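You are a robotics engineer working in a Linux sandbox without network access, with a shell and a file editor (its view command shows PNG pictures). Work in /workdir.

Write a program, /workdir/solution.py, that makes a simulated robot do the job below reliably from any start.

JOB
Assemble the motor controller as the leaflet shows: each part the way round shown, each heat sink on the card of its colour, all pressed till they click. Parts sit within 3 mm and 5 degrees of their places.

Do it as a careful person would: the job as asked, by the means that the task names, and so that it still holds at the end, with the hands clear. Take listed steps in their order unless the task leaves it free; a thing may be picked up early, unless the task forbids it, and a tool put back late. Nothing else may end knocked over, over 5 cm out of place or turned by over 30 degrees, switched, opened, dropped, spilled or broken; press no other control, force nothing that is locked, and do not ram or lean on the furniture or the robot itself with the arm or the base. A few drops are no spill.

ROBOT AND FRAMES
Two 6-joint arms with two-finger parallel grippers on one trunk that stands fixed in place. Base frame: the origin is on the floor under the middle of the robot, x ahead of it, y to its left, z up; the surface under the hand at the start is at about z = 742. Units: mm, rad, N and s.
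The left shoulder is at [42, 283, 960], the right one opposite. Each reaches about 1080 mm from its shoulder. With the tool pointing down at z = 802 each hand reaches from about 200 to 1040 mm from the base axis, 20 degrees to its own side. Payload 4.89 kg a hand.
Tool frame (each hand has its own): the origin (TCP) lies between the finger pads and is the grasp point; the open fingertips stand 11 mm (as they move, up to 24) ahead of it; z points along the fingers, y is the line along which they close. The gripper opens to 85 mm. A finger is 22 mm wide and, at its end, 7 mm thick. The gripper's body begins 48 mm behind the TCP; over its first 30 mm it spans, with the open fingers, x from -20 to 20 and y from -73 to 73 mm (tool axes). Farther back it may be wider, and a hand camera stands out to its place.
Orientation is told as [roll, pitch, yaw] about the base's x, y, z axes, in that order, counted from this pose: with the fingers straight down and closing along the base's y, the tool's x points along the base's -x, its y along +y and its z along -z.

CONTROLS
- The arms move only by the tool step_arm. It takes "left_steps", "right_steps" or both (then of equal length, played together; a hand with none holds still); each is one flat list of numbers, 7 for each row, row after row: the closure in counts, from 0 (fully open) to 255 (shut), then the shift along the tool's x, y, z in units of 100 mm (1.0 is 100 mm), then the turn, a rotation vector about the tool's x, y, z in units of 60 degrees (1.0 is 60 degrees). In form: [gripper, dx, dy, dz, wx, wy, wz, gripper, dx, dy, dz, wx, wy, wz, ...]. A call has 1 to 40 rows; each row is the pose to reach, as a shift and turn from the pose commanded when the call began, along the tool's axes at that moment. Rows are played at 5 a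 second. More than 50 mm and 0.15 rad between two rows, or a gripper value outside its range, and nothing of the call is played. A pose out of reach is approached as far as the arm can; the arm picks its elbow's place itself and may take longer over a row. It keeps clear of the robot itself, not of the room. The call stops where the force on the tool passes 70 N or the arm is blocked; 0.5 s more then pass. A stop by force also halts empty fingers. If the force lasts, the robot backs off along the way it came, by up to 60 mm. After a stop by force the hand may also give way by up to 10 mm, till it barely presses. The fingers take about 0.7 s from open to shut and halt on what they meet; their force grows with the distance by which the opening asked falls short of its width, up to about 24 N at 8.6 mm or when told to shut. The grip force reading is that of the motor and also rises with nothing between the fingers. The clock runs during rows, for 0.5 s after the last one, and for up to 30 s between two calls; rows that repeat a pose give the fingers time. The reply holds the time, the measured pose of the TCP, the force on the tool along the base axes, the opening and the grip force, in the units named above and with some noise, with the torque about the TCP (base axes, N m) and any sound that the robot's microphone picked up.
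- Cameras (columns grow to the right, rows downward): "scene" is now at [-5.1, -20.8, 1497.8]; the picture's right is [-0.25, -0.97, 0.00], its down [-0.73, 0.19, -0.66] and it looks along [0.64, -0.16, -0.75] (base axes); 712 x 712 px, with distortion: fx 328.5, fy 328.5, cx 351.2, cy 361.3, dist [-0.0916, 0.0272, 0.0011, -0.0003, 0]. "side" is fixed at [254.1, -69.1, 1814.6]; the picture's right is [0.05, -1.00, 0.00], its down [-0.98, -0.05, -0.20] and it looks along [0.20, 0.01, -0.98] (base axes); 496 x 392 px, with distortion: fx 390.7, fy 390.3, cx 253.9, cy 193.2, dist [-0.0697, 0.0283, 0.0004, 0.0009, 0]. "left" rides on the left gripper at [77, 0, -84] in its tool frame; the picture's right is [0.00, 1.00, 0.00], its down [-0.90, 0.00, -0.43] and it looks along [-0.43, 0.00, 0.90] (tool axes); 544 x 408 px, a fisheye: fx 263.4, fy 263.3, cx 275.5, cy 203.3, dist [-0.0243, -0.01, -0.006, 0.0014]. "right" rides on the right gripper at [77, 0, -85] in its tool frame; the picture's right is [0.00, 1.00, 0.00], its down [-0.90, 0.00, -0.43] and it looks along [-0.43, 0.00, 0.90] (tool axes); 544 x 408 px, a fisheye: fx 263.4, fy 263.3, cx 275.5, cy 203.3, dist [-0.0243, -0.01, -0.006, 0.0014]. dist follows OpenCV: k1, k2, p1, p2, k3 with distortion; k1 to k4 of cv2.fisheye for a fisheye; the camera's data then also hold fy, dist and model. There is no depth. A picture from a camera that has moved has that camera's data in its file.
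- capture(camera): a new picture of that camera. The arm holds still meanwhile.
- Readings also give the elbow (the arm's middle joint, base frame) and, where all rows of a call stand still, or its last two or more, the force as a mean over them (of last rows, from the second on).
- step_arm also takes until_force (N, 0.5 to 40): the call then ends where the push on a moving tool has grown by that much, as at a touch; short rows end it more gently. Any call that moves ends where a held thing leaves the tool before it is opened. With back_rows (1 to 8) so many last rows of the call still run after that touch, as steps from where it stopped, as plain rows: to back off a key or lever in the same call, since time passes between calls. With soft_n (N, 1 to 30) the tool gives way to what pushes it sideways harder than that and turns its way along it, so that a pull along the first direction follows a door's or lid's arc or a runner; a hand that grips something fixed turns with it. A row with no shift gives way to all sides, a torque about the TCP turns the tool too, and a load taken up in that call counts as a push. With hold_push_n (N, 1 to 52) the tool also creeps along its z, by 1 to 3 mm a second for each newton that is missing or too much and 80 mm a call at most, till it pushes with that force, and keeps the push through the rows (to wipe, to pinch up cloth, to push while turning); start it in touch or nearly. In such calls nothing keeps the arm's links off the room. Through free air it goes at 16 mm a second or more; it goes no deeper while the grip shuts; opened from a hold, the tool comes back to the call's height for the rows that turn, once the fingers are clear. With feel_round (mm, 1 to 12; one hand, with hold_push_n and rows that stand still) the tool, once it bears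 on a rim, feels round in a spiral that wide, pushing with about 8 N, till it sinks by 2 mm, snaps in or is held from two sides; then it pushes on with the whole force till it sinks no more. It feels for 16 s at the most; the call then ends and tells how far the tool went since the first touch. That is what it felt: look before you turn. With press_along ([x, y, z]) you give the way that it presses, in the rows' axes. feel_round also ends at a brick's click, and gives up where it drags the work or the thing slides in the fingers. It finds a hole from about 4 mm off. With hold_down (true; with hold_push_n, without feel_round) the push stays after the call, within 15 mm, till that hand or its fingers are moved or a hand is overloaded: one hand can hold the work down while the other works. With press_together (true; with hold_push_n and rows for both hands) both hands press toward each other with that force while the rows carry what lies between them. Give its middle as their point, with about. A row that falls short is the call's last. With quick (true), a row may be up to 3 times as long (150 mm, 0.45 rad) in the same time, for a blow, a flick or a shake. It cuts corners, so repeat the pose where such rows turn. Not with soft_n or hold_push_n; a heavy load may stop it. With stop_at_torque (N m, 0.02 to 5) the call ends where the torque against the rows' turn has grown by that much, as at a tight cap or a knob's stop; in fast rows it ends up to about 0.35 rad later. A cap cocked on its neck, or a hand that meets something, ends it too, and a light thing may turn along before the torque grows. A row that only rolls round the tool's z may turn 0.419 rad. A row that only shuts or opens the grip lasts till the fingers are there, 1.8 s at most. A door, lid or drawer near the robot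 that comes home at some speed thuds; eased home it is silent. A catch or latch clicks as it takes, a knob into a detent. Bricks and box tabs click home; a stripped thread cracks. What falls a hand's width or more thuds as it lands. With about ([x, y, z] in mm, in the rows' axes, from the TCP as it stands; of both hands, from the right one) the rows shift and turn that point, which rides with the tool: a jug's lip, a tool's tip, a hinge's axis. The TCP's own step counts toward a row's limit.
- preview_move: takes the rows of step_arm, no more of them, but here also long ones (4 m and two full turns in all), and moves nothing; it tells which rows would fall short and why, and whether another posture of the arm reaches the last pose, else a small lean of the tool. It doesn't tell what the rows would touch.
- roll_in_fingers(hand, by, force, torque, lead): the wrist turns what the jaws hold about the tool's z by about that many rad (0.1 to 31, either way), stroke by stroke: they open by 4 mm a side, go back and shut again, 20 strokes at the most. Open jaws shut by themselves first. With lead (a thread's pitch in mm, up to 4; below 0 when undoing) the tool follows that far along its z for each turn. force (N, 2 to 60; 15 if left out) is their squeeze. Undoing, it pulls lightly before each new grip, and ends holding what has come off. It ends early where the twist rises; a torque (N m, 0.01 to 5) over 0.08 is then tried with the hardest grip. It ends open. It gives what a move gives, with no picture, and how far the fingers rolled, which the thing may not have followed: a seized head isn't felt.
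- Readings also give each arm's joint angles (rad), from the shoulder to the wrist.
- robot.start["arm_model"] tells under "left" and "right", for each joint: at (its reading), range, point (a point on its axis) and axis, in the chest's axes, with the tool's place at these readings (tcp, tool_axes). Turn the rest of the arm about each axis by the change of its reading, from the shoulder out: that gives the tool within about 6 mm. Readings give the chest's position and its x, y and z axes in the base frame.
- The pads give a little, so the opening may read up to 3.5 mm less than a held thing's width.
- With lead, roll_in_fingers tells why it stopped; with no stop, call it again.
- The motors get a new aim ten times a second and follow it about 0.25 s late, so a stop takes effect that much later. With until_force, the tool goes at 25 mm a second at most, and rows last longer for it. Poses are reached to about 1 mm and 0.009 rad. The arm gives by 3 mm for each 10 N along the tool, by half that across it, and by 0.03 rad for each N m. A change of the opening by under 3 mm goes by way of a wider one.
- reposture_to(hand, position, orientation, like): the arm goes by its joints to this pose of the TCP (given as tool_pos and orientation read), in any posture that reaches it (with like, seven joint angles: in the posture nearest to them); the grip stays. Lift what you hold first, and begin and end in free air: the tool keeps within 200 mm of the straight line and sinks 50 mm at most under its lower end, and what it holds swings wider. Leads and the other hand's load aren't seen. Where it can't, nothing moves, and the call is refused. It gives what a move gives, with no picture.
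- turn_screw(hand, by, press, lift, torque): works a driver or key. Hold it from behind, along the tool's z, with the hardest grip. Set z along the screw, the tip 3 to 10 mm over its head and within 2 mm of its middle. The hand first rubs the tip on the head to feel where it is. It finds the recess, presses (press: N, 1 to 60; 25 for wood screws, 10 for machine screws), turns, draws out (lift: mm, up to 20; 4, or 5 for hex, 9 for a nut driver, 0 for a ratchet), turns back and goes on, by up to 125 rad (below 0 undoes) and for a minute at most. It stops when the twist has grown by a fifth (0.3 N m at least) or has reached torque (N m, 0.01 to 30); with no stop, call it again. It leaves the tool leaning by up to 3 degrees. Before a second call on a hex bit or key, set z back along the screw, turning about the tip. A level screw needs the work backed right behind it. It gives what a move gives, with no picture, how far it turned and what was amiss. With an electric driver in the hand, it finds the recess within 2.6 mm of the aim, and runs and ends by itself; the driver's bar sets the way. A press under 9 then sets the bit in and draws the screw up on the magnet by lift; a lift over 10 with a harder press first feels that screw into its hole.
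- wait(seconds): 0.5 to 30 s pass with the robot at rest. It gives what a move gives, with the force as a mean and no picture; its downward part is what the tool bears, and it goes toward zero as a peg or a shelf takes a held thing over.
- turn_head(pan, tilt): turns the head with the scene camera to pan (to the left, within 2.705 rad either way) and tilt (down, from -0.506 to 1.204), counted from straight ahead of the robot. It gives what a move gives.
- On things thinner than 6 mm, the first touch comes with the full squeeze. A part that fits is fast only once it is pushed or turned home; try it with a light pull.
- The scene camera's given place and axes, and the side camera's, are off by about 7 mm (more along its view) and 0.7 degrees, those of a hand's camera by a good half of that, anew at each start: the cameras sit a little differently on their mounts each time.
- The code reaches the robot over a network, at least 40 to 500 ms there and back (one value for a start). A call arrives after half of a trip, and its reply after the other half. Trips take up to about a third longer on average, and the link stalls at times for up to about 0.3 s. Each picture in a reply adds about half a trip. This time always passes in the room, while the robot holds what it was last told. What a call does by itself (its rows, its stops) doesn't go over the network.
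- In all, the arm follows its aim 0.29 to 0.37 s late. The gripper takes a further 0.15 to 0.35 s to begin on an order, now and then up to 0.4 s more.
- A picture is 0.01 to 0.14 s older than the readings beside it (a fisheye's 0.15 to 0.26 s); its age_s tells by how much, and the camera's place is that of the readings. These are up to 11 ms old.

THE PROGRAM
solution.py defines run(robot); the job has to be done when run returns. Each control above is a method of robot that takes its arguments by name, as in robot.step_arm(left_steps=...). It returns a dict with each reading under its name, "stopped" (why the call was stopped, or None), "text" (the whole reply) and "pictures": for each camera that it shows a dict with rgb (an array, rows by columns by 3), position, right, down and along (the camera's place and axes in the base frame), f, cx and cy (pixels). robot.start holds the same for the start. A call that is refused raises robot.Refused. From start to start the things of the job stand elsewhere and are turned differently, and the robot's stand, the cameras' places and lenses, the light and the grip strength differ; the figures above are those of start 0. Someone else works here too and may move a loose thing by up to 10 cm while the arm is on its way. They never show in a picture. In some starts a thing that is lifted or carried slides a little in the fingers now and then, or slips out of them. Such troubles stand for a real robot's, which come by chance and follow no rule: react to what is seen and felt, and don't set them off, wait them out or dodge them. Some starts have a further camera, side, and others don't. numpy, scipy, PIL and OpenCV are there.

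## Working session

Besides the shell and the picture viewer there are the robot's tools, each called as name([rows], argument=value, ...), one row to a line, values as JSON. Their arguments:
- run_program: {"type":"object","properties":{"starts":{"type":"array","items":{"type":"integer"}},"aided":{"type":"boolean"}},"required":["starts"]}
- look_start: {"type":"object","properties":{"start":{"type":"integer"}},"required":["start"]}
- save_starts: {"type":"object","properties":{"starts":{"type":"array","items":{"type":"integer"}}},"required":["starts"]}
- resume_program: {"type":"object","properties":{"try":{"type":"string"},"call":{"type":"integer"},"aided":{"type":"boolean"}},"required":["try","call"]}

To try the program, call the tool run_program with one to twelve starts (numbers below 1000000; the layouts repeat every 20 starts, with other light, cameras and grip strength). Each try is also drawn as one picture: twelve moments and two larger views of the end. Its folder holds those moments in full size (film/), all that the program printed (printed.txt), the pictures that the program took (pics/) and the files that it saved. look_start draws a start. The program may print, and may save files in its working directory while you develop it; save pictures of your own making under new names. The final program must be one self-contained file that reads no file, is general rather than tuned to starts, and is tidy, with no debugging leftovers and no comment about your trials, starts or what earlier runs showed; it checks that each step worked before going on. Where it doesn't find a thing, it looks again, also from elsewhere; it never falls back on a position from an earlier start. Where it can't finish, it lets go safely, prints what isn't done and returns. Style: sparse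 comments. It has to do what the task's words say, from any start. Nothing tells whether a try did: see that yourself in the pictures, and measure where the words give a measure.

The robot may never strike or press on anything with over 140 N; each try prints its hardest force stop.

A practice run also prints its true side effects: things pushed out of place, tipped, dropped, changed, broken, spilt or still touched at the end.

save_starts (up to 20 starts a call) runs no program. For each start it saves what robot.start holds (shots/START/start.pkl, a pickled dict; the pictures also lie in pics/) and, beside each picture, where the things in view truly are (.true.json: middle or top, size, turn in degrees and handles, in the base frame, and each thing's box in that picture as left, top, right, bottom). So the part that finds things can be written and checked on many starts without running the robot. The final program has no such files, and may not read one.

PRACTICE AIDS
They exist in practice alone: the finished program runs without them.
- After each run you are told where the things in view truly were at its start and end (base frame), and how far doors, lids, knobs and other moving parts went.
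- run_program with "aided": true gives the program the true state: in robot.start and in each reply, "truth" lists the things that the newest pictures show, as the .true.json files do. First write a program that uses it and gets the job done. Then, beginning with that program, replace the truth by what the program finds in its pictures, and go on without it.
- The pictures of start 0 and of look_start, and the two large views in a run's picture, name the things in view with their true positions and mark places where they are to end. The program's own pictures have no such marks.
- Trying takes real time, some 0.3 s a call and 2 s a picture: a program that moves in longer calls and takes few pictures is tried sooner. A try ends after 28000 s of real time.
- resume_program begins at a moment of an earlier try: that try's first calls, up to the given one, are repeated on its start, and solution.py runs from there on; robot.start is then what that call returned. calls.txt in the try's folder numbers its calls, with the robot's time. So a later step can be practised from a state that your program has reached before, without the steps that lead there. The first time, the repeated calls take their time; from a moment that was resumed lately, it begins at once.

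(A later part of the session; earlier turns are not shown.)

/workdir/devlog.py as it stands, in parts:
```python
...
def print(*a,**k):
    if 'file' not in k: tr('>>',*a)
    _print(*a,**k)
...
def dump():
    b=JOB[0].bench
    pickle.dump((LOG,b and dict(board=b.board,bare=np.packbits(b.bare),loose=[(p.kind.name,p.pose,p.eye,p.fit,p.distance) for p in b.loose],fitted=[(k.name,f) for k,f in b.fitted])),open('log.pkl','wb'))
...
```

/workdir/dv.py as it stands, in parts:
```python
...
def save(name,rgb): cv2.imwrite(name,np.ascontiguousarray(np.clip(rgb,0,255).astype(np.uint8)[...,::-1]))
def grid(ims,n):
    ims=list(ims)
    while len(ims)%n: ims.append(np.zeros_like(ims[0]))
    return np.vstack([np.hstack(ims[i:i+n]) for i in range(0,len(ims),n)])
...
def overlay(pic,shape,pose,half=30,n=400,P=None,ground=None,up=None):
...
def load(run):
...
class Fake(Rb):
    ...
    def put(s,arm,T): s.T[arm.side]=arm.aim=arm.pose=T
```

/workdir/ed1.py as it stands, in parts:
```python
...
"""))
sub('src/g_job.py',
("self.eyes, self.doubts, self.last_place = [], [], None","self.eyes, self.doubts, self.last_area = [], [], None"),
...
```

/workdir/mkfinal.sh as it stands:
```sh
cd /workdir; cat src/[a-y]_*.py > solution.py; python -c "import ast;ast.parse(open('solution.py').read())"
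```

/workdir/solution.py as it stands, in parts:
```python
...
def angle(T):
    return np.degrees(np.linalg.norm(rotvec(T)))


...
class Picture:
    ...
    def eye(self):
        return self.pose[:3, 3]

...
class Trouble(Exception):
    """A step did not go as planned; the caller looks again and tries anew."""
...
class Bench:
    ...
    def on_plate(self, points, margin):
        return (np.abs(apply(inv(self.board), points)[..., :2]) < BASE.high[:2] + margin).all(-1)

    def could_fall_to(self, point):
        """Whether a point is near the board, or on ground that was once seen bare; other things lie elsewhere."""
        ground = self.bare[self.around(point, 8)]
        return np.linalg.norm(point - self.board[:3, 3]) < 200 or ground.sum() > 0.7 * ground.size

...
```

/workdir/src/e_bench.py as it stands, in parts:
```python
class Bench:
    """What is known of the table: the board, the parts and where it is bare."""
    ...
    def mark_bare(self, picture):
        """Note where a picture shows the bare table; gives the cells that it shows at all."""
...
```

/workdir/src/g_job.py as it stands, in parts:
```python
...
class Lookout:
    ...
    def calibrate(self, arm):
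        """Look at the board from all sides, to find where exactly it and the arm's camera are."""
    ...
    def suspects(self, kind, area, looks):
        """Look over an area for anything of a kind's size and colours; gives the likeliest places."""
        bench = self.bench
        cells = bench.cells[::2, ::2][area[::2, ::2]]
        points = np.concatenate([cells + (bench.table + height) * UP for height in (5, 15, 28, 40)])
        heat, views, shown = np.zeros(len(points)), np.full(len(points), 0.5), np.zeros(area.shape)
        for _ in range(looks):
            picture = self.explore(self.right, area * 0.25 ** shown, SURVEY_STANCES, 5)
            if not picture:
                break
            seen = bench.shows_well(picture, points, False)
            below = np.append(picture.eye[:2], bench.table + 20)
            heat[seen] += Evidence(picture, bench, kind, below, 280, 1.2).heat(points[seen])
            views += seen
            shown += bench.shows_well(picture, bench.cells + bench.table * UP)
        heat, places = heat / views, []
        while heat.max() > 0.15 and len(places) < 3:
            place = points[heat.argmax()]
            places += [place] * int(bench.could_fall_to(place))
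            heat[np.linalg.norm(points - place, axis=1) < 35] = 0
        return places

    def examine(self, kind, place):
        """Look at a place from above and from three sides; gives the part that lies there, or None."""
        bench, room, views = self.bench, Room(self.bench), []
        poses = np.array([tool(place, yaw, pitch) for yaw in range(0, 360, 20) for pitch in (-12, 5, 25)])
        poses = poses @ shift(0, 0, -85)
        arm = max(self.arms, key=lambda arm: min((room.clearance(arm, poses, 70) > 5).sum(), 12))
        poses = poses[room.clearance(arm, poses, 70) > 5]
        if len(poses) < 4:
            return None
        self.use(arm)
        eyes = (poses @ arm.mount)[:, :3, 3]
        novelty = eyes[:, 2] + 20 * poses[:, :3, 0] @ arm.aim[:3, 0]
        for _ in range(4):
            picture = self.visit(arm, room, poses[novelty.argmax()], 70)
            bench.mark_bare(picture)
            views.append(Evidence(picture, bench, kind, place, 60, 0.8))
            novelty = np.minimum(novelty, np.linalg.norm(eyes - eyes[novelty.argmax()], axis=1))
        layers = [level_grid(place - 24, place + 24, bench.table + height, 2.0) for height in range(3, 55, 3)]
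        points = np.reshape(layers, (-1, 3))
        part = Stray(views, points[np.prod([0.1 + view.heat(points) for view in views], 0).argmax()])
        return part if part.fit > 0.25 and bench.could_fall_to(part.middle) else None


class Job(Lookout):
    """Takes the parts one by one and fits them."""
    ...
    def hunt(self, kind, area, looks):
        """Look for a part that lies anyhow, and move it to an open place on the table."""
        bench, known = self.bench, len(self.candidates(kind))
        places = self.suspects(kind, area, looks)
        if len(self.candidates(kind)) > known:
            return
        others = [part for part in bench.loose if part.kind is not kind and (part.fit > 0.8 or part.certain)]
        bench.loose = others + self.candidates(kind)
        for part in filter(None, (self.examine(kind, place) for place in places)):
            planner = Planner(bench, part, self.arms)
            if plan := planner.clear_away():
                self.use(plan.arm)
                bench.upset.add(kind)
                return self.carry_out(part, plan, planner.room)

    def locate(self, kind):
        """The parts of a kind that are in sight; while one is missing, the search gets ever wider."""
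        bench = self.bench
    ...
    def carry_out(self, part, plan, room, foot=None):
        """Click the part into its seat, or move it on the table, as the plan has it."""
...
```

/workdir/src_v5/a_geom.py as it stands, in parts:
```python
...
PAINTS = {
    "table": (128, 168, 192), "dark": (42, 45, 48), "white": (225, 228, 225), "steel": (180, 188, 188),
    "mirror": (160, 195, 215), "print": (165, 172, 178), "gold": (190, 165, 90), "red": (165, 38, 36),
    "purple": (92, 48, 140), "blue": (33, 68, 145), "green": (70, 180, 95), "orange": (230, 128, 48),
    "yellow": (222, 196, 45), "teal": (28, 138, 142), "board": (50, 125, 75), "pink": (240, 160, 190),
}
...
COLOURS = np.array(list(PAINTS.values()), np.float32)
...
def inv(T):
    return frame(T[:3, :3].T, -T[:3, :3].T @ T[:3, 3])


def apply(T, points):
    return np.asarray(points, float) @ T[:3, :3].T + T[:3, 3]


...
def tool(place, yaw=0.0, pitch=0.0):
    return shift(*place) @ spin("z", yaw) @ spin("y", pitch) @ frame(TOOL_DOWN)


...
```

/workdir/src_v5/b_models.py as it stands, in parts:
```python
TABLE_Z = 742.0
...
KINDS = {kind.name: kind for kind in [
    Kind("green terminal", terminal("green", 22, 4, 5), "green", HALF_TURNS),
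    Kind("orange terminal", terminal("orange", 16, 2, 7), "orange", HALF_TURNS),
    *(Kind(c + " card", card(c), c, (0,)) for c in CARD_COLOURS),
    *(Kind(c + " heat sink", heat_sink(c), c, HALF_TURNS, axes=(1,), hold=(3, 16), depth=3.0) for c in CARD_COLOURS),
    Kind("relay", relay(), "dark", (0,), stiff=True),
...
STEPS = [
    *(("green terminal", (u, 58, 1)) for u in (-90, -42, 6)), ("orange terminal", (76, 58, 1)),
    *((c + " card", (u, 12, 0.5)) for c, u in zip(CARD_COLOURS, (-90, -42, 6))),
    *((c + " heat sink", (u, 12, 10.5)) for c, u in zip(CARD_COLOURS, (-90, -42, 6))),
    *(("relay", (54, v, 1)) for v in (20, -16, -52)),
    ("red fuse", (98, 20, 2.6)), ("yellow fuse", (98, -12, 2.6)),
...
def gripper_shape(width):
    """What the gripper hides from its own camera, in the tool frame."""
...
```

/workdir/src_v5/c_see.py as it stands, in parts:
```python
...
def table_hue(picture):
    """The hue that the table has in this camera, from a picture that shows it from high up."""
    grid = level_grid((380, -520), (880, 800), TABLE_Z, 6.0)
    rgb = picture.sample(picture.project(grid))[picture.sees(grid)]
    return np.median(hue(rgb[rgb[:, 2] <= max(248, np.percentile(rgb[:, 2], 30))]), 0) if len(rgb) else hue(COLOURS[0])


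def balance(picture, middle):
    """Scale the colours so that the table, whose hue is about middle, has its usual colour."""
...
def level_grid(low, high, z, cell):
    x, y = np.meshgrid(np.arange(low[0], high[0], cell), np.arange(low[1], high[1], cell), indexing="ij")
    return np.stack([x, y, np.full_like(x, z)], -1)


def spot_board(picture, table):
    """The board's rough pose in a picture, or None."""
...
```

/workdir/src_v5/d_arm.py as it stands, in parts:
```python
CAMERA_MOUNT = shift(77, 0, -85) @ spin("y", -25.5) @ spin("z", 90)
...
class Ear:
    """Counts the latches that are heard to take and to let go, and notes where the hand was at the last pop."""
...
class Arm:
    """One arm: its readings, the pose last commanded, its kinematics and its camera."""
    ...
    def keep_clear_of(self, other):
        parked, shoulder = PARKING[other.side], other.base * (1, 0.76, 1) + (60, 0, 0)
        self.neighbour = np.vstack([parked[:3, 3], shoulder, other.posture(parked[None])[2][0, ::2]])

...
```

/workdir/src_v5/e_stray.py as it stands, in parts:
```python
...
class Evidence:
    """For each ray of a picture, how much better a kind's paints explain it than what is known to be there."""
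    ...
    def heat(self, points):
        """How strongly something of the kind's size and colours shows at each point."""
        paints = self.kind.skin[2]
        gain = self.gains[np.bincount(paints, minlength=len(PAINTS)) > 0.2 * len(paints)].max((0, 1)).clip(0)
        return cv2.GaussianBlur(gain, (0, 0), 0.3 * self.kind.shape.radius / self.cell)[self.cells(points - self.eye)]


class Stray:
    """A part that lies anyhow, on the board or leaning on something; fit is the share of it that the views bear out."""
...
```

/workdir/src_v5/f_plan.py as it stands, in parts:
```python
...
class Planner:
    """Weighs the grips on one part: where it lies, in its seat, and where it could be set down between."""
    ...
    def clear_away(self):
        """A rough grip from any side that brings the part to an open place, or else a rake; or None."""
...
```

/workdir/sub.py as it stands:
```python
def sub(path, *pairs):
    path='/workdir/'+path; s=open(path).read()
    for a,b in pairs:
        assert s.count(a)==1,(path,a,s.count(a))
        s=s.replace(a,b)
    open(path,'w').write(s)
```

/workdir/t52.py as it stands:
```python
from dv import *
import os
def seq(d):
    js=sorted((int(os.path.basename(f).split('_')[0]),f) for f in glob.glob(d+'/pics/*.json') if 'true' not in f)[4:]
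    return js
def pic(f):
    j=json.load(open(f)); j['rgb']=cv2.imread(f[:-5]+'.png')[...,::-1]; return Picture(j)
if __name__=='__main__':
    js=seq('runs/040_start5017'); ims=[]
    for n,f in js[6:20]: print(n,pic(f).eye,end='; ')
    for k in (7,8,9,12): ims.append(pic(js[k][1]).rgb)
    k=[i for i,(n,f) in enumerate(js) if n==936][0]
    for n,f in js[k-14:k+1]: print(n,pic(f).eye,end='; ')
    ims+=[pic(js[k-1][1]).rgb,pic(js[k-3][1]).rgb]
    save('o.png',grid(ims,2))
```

View /workdir/o.png

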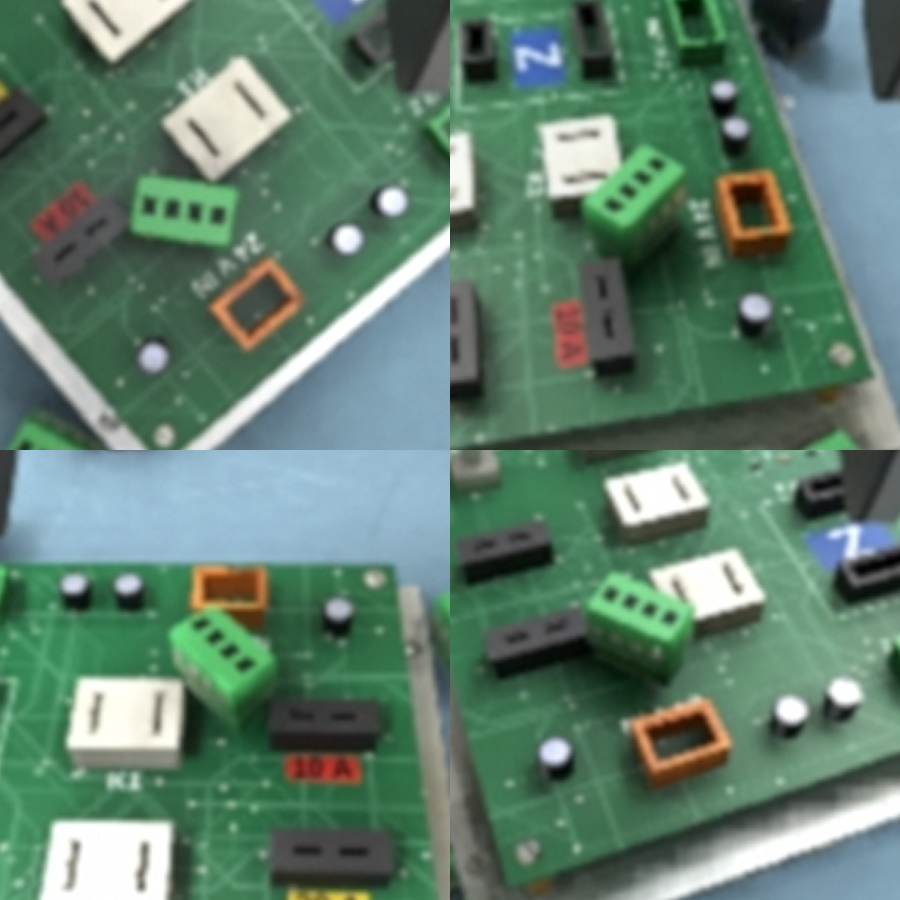

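```bash
cd /workdir && cat > t55.py <<'EOF'
from t52 import *
d='runs/040_start5017'; js=seq(d); F=dict(js)
def P(n,w=30,hu=None):
    p=pic(F[n]); p.tool=p.pose@inv(CAMERA_MOUNT); p.blinds=[(gripper_shape(w),p.tool)]
    return p
p0=P(js[0][0],85); hu=table_hue(p0); balance(p0,hu)
board=spot_board(p0,TABLE_Z); print(board)
cal=[balance(P(n),hu) for n,f in js[1:7]]
board,mount,q=calibrate(cal,board,CAMERA_MOUNT,(10, 10, 2, 1e-3, 1e-3, 0.05)); print(board,q)
def Q(n,w=30):
    p=P(n,w); p.pose=p.tool@mount; return balance(p,hu)
b=Bench(board)
for n,f in js[1:40]:
    if 'left' not in f: b.mark_bare(Q(n))
kind=KINDS['green terminal']
pickle.dump((board,mount,hu,b.bare),open('/tmp/c5017.pkl','wb'))
for ns in [(244,246,248,251)]:
    pics=[Q(n,70) for n in ns]
    place=np.array([652,-222,770.])
    views=[Evidence(p,b,kind,place,60,0.8) for p in pics]
    layers=[level_grid(place-24,place+24,b.table+h,2.0) for h in range(3,55,3)]
    pts=np.reshape(layers,(-1,3))
    near=pts[np.prod([0.1+v.heat(pts) for v in views],0).argmax()]; print(near)
    s=Stray(views,near); print(s.fit,s.middle,s.pose)
    ims=[overlay(p,kind.shape,s.pose,half=30,n=300) for p in pics]
    g=[cv2.resize(np.repeat((v.gains[kind.shape.paint[0]].max(0)*127+128)[...,None],3,2),(300,300)) for v in views]
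    save('o.png',grid(ims+g,4))
    rb=Fake(17,False); ear=Ear(); R,L=Arm(rb,'right',ear),Arm(rb,'left',ear); R.keep_clear_of(L); L.keep_clear_of(R); R.calibrated=True
    r=Planner(b,s,[R,L]).clear_away(); print(r and (r.score,r.width,r.pick))
print(COLOURS,PAINTS)
EOF
time python3 t55.py
```

```text
[[  -0.      1.      0.    616.85]
 [  -1.     -0.      0.   -143.7 ]
 [   0.      0.      1.    763.6 ]
 [   0.      0.      0.      1.  ]]
[[   0.      1.     -0.    615.57]
 [  -1.      0.     -0.   -149.64]
 [  -0.      0.      1.    763.94]
 [   0.      0.      0.      1.  ]] 0.8186734329490208
[ 646.   -222.    775.34]
0.24340050804617439 [ 645.72 -225.49  774.2 ] [[  -0.72    0.69   -0.04  646.13]
 [  -0.69   -0.72    0.03 -225.82]
 [  -0.01    0.05    1.    763.66]
 [   0.      0.      0.      1.  ]]
(np.float64(2.793895600072191), np.float64(23.999999999999996), array([[  -0.69,    0.72,    0.04,  644.74],
       [   0.72,    0.69,   -0.03, -224.68],
       [  -0.05,    0.01,   -1.  ,  800.07],
       [   0.  ,    0.  ,    0.  ,    1.  ]]))
[[128. 168. 192.]
 [ 42.  45.  48.]
 [225. 228. 225.]
 [180. 188. 188.]
 [160. 195. 215.]
 [165. 172. 178.]
 [190. 165.  90.]
 [165.  38.  36.]
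 [ 92.  48. 140.]
 [ 33.  68. 145.]
 [ 70. 180.  95.]
 [230. 128.  48.]
 [222. 196.  45.]
 [ 28. 138. 142.]
 [ 50. 125.  75.]
 [240. 160. 190.]] {'table': (128, 168, 192), 'dark': (42, 45, 48), 'white': (225, 228, 225), 'steel': (180, 188, 188), 'mirror': (160, 195, 215), 'print': (165, 172, 178), 'gold': (190, 165, 90), 'red': (165, 38, 36), 'purple': (92, 48, 140), 'blue': (33, 68, 145), 'green': (70, 180, 95), 'orange': (230, 128, 48), 'yellow': (222, 196, 45), 'teal': (28, 138, 142), 'board': (50, 125, 75), 'pink': (240, 160, 190)}
real	0m25.067s
user	0m27.215s
sys	0m1.375s
```

View /workdir/o.png

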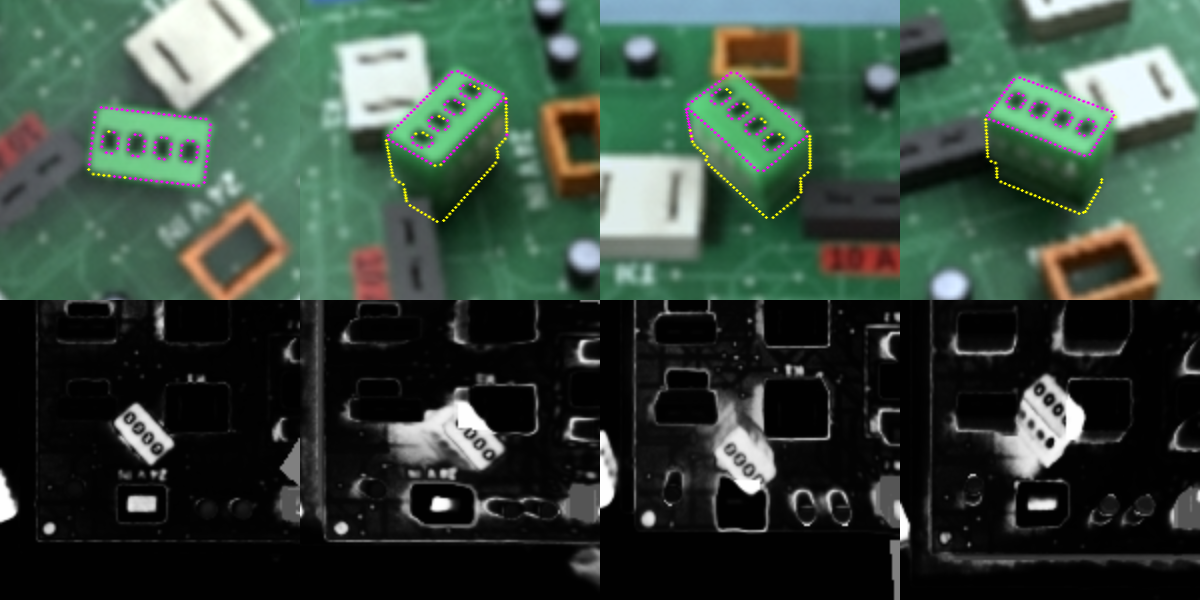

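```bash
cd /workdir && cat > t56.py <<'EOF'
from t52 import *
from multiprocessing import Pool
d='runs/040_start5017'; js=seq(d); F=dict(js)
board,mount,hu,bare=pickle.load(open('/tmp/c5017.pkl','rb'))
def Q(n,w=30):
    p=pic(F[n]); p.tool=p.pose@inv(CAMERA_MOUNT); p.blinds=[(gripper_shape(w),p.tool)]; p.pose=p.tool@mount; return balance(p,hu)
T={n:pic(f).pose@inv(CAMERA_MOUNT) for n,f in js if 'left' not in f and n<945}
ns=sorted(T); groups=[]; i=0
while i<len(ns)-3:
    q=np.array([apply(T[n],[0,0,85.]) for n in ns[i:i+4]])
    if np.ptp(q,axis=0).max()<16 and q[:,2].max()<800: groups.append((ns[i:i+4],q.mean(0))); i+=4
    else: i+=1
kind=KINDS['green terminal']
seats=[f for n,f in STEPS if n=='green terminal']
def one(g):
    ns,place=g
    b=Bench(board); b.bare=bare
    b.fitted=[(kind,f) for f in seats[:int(ns[0]>406)+int(ns[0]>706)]]
    pics=[Q(n,70) for n in ns]
    views=[Evidence(p,b,kind,place,60,0.8) for p in pics]
    layers=[level_grid(place-24,place+24,b.table+h,2.0) for h in range(3,55,3)]
    pts=np.reshape(layers,(-1,3))
    near=pts[np.prod([0.1+v.heat(pts) for v in views],0).argmax()]
    s=Stray(views,near)
    return ns[0],s.fit,s.middle,overlay(pics[1],kind.shape,s.pose,half=30,n=240)
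with Pool(6) as p: R=p.map(one,groups)
for r in R: print(r[0],'%.2f'%r[1],r[2])
save('o.png',grid([r[3] for r in R],5))
EOF
time python3 t56.py; nproc
```

```text
140 -0.30 [675.37 -61.02 770.68]
149 -0.29 [ 670.86 -157.05  769.79]
160 -0.26 [ 674.73 -111.61  773.15]
244 0.24 [ 645.94 -225.41  774.24]
253 -0.31 [673.21 -60.53 770.64]
261 -0.29 [ 674.2  -156.68  770.08]
320 -0.29 [673.15 -58.78 778.06]
328 -0.30 [ 673.51 -107.92  769.95]
368 -0.31 [ 674.41 -108.48  772.55]
378 -0.37 [ 675.56 -157.87  776.88]
389 0.75 [ 671.63 -289.18  756.46]
487 0.11 [ 646.33 -227.23  773.96]
496 -0.28 [ 673.21 -107.09  777.85]
504 -0.30 [ 675.   -156.82  771.43]
622 0.22 [ 646.47 -225.96  774.23]
631 -0.27 [ 674.36 -156.38  780.76]
669 0.69 [ 671.49 -289.52  759.08]
677 0.12 [ 641.94 -225.09  762.65]
687 -0.30 [ 675.17 -157.25  771.07]
789 -0.02 [ 646.31 -225.97  778.43]
797 -0.23 [ 675.46 -156.93  770.73]
805 0.11 [ 646.49 -226.76  773.46]
920 0.28 [ 645.84 -225.42  774.7 ]
2
real	1m23.188s
user	2m20.885s
sys	0m18.621s
```

View /workdir/o.png

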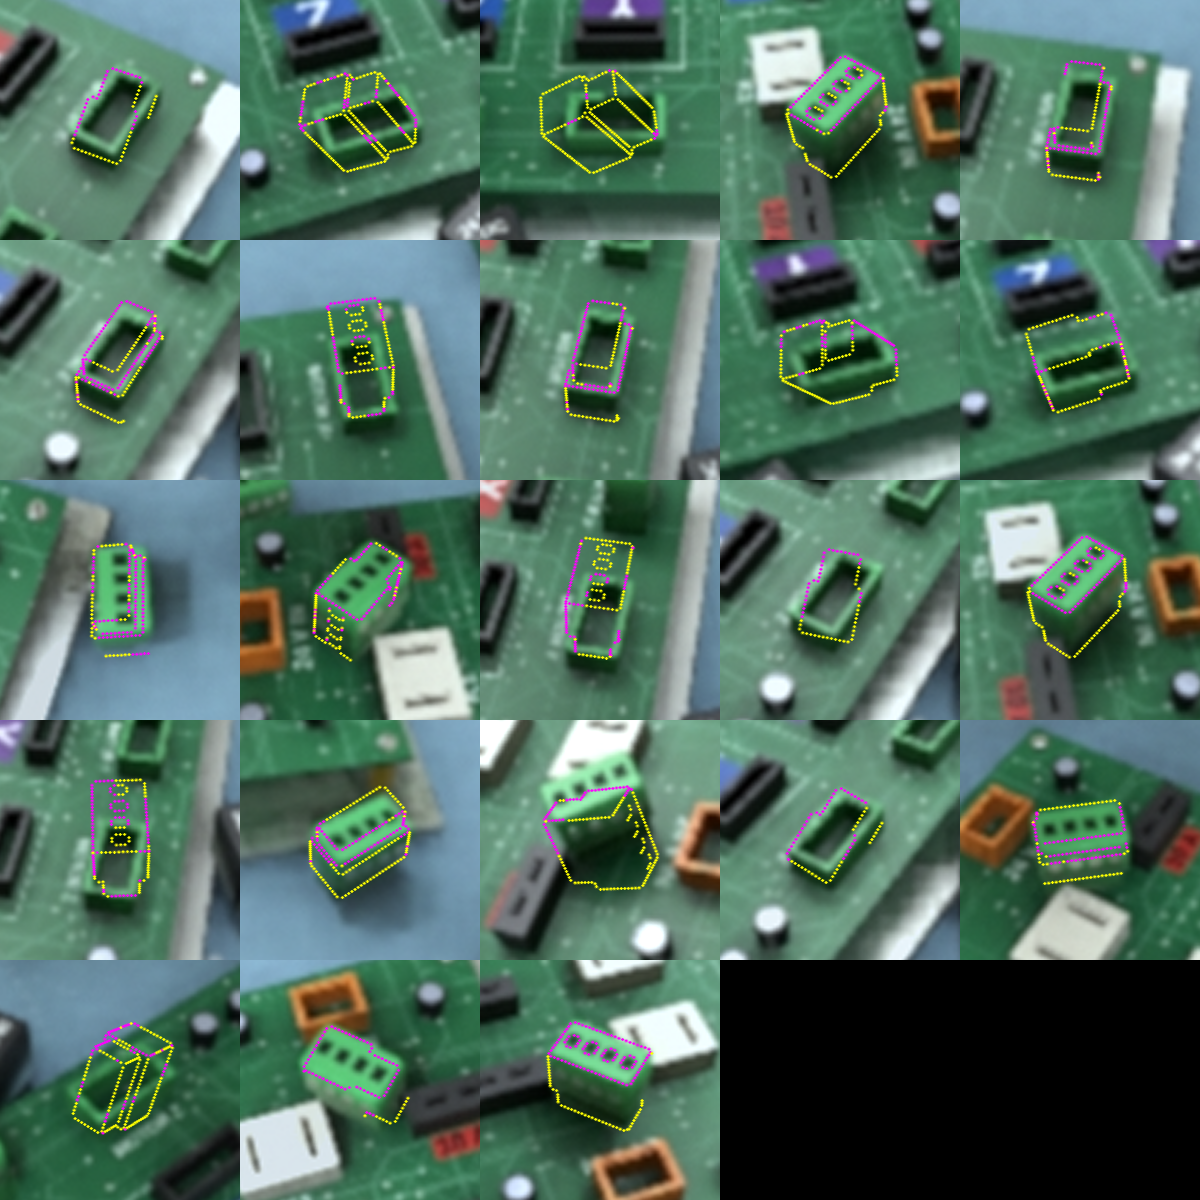

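```bash
cd /workdir && cat > ed2.py <<'EOF'
from sub import sub
sub('src/g_job.py',
("""        return part if part.fit > 0.25 and bench.could_fall_to(part.middle) else None
""","""        faint = kind.paint == "green" and bench.on_plate(part.middle, 0)
        return part if part.fit > (0.05 if faint else 0.25) and bench.could_fall_to(part.middle) else None
"""))
EOF
python3 ed2.py; sh mkfinal.sh; cat > t57.py <<'EOF'
from t52 import *
d='runs/040_start5017'; js=seq(d); F=dict(js)
board,mount,hu,bare=pickle.load(open('/tmp/c5017.pkl','rb'))
T={n:pic(f).pose@inv(CAMERA_MOUNT) for n,f in js if 'left' not in f and 45<n<400}
rb=Fake(17,False); job=Job(rb); job.bench=b=Bench(board); b.bare=bare.copy(); R=job.right; R.calibrated=True; R.mount=mount; job.left.calibrated=True
def picture():
    n=min(T,key=lambda n:np.linalg.norm(T[n][:3,3]-R.pose[:3,3])+angle(inv(T[n])@R.pose)); print(' pic',n,R.pose[:3,3])
    p=pic(F[n]); p.tool=T[n]; p.blinds=[(gripper_shape(30),p.tool)]; p.pose=p.tool@mount; return balance(p,hu)
R.picture=picture; job.left.picture=picture
kind=KINDS['green terminal']
class P: middle=np.array([652,-378,752.])
job.pick=lambda *a: np.eye(4)
def insert(*a): raise Trouble('slipped')
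job.insert=insert
class Pl: arm=R; direct=True; goal=None
P.kind=kind; rb.put(R,tool((675,-60,820)))
try: job.carry_out(P,Pl,None,None)
except Trouble as e: print('trouble',e,job.last_area.sum(),b.unsettled.sum())
def co(part,plan,room): print('CARRY',part.middle,part.fit,plan.score); raise SystemExit
job.carry_out=co
print([(p.middle,p.fit) for p in job.locate(kind)])
EOF
timeout 250 python3 t57.py; awk 'length>120' solution.py | head
```

```text
 pic 324 [726.5  -39.5  847.34]
trouble slipped 26898 30857
 pic 58 [ 726.5  -179.5   892.34]
 pic 53 [ 766.5  -139.5   892.34]
 pic 60 [786.5  -39.5  892.34]
 pic 191 [ 706.5  -359.5   892.34]
 pic 257 [686.5  -99.5  892.34]
 pic 68 [ 466.5  -179.5   892.34]
 pic 177 [ 466.5  -199.5   892.34]
 pic 261 [ 640.58 -153.5   847.37]
 pic 263 [ 685.34 -168.8   853.48]
 pic 266 [ 662.96 -164.86  853.48]
 pic 268 [ 690.04 -142.14  853.48]
 pic 160 [ 648.98 -132.59  847.37]
 pic 334 [ 693.11 -115.54  853.48]
 pic 168 [685.34 -94.2  853.48]
 pic 330 [ 673.43 -126.9   853.48]
 pic 322 [682.74 -22.12 847.37]
 pic 257 [659.89 -63.54 853.48]
 pic 255 [679.57 -74.9  853.48]
 pic 168 [667.66 -42.2  853.48]
 pic 338 [546.5  140.5  892.34]
 pic 170 [ 306.5  -439.5   892.34]
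 pic 285 [ 866.5  -359.5   892.34]
 pic 189 [866.5  -79.5  892.34]
 pic 311 [406.5  100.5  892.34]
 pic 50 [586.5   40.5  892.34]
 pic 68 [ 446.5  -159.5   892.34]
 pic 318 [ 486.5  -259.5   892.34]
 pic 200 [ 486.5  -199.5   892.34]
 pic 70 [446.5  -19.5  892.34]
 pic 341 [186.5  -59.5  892.34]
 pic 68 [ 486.5  -179.5   892.34]
 pic 348 [846.5   40.5  892.34]
 pic 181 [ 586.5  -339.5   892.34]
 pic 194 [ 400. -360. 1170.]
 pic 194 [ 400. -360. 1170.]
 pic 194 [ 400. -360. 1170.]
 pic 194 [ 400. -360. 1170.]
 pic 194 [ 400. -360. 1170.]
 pic 194 [ 400. -360. 1170.]
 pic 194 [ 400. -360. 1170.]
 pic 194 [ 400. -360. 1170.]
 pic 194 [ 400. -360. 1170.]
 pic 194 [ 400. -360. 1170.]
 pic 194 [ 400. -360. 1170.]
 pic 194 [ 400. -360. 1170.]
 pic 194 [ 400. -360. 1170.]
 pic 194 [ 400. -360. 1170.]
 pic 303 [ 366.5  -199.5   892.34]
 pic 338 [506.5  100.5  892.34]
 pic 133 [ 886.5  -319.5   892.34]
 pic 354 [ 626.5  -419.5   892.34]
 pic 315 [466.5  120.5  892.34]
 pic 292 [846.5  -99.5  892.34]
 pic 187 [166.5   40.5  892.34]
 pic 138 [666.5  140.5  892.34]
 pic 305 [ 866.5  -279.5   892.34]
 pic 198 [ 346.5  -159.5   892.34]
 pic 68 [ 486.5  -179.5   892.34]
 pic 68 [ 486.5  -179.5   892.34]
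 pic 289 [ 426.5  -459.5   892.34]
 pic 242 [646.5  120.5  892.34]
 pic 194 [ 400. -360. 1170.]
 pic 194 [ 400. -360. 1170.]
 pic 194 [ 400. -360. 1170.]
 pic 194 [ 400. -360. 1170.]
 pic 194 [ 400. -360. 1170.]
 pic 194 [ 400. -360. 1170.]
 pic 194 [ 400. -360. 1170.]
 pic 194 [ 400. -360. 1170.]
 pic 194 [ 400. -360. 1170.]
 pic 194 [ 400. -360. 1170.]
 pic 194 [ 400. -360. 1170.]
 pic 194 [ 400. -360. 1170.]
 pic 194 [ 400. -360. 1170.]
 pic 194 [ 400. -360. 1170.]
 pic 63 [ 806.5  -159.5   892.34]
 pic 240 [ 686.5  -299.5   892.34]
 pic 68 [ 486.5  -179.5   892.34]
 pic 244 [ 610.74 -217.21  859.37]
 pic 246 [ 647.57 -246.9   865.48]
 pic 248 [ 627.89 -235.54  865.48]
 pic 251 [ 661.11 -223.46  865.48]
CARRY [ 645.77 -226.05  773.68] 0.25488138146163275 2.019960586227937
```

```bash
cd /workdir && cat > ed3.py <<'EOF'
from sub import sub
sub('src/g_job.py',
("""        heat, places = heat / views, []
""","""        heat, places = heat / views, []
        for place in self.doubts:
            heat[np.linalg.norm(points - place, axis=1) < 25] *= 0.6
"""),
("""                return self.carry_out(part, plan, planner.room)

""","""                return self.carry_out(part, plan, planner.room)
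        self.doubts += places

"""))
EOF
python3 ed3.py; sh mkfinal.sh; timeout 250 python3 t57.py | tail -8; diff -r src_v5 src
```

```text
diff -r src_v5/e_bench.py src/e_bench.py
12c12
<         self.searched = np.zeros_like(self.bare)
---
>         self.searched, self.unsettled = np.zeros_like(self.bare), self.on_plate(self.cells, 25)
38c38
<     def could_fall_to(self, point, radius):
---
>     def could_fall_to(self, point):
41c41,48
<         return np.linalg.norm(point - self.board[:3, 3]) < radius or ground.sum() > 0.7 * ground.size
---
>         return np.linalg.norm(point - self.board[:3, 3]) < 200 or ground.sum() > 0.7 * ground.size
> 
>     def unsettle(self, points, radius):
>         """Note that a part may lie anyhow near some points; gives that area, which is to be searched anew."""
>         area = np.any([self.around(point, radius) for point in points], 0)
>         self.unsettled |= area
>         self.searched &= ~area
>         return area
84c91
<                 fallen = kind in self.upset and self.could_fall_to(near, 380)
---
>                 fallen = kind in self.upset and self.unsettled[self.around(near, 3)].any()
diff -r src_v5/g_job.py src/g_job.py
17c17
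<         self.eyes, self.doubts, self.last_place = [], [], None
---
>         self.eyes, self.doubts, self.last_area = [], [], None
150,151c150
<         self.last_place = place
<         self.bench.searched &= ~self.bench.around(place, 150)
---
>         self.last_area = self.bench.unsettle([place], 140)
165c164
<     def search(self, wanted, within=True):
---
>     def search(self, wanted, within=True, looks=14):
171c170
<             for _ in range(14):
---
>             for _ in range(looks):
192a192,193
>         for place in self.doubts:
>             heat[np.linalg.norm(points - place, axis=1) < 25] *= 0.6
195c196
<             places += [place] * int(bench.could_fall_to(place, 200))
---
>             places += [place] * int(bench.could_fall_to(place))
219c220,221
<         return part if part.fit > 0.25 and bench.could_fall_to(part.middle, 200) else None
---
>         faint = kind.paint == "green" and bench.on_plate(part.middle, 0)
>         return part if part.fit > (0.05 if faint else 0.25) and bench.could_fall_to(part.middle) else None
242a245
>         self.doubts += places
248,250c251,254
<         if self.last_place is not None:
<             nearby, self.last_place = bench.around(self.last_place, 140), None
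<             self.search({kind: wanted}, nearby)
---
>         nearby, self.last_area = self.last_area, None
>         if nearby is not None:
>             if kind not in bench.upset:
>                 self.search({kind: wanted}, nearby, 4)
252,253c256,258
<                 self.hunt(kind, nearby, 3)
<         self.search({kind: wanted})
---
>                 self.hunt(kind, nearby, 4)
>         if kind not in bench.upset or self.effort:
>             self.search({kind: wanted})
259a265
>                 bench.unsettle([bench.board[:3, 3]], 380)
266a273,274
>         if len(self.candidates(kind)) < wanted:
>             bench.upset.discard(kind)
300c308
<                 self.last_place = part.middle
---
>                 self.last_area = bench.unsettle([part.middle], 140) if part.fit > 0.72 else None
462a471
>                 way = self.bench.unsettle(np.linspace(part.middle, arm.pose[:3, 3], 6), 90)
463a473
>                 self.last_area |= way
467c477
<         self.effort, self.eyes, self.doubts, self.last_place = 0, [], [], None
---
>         self.effort, self.eyes, self.doubts, self.last_area = 0, [], [], None
```

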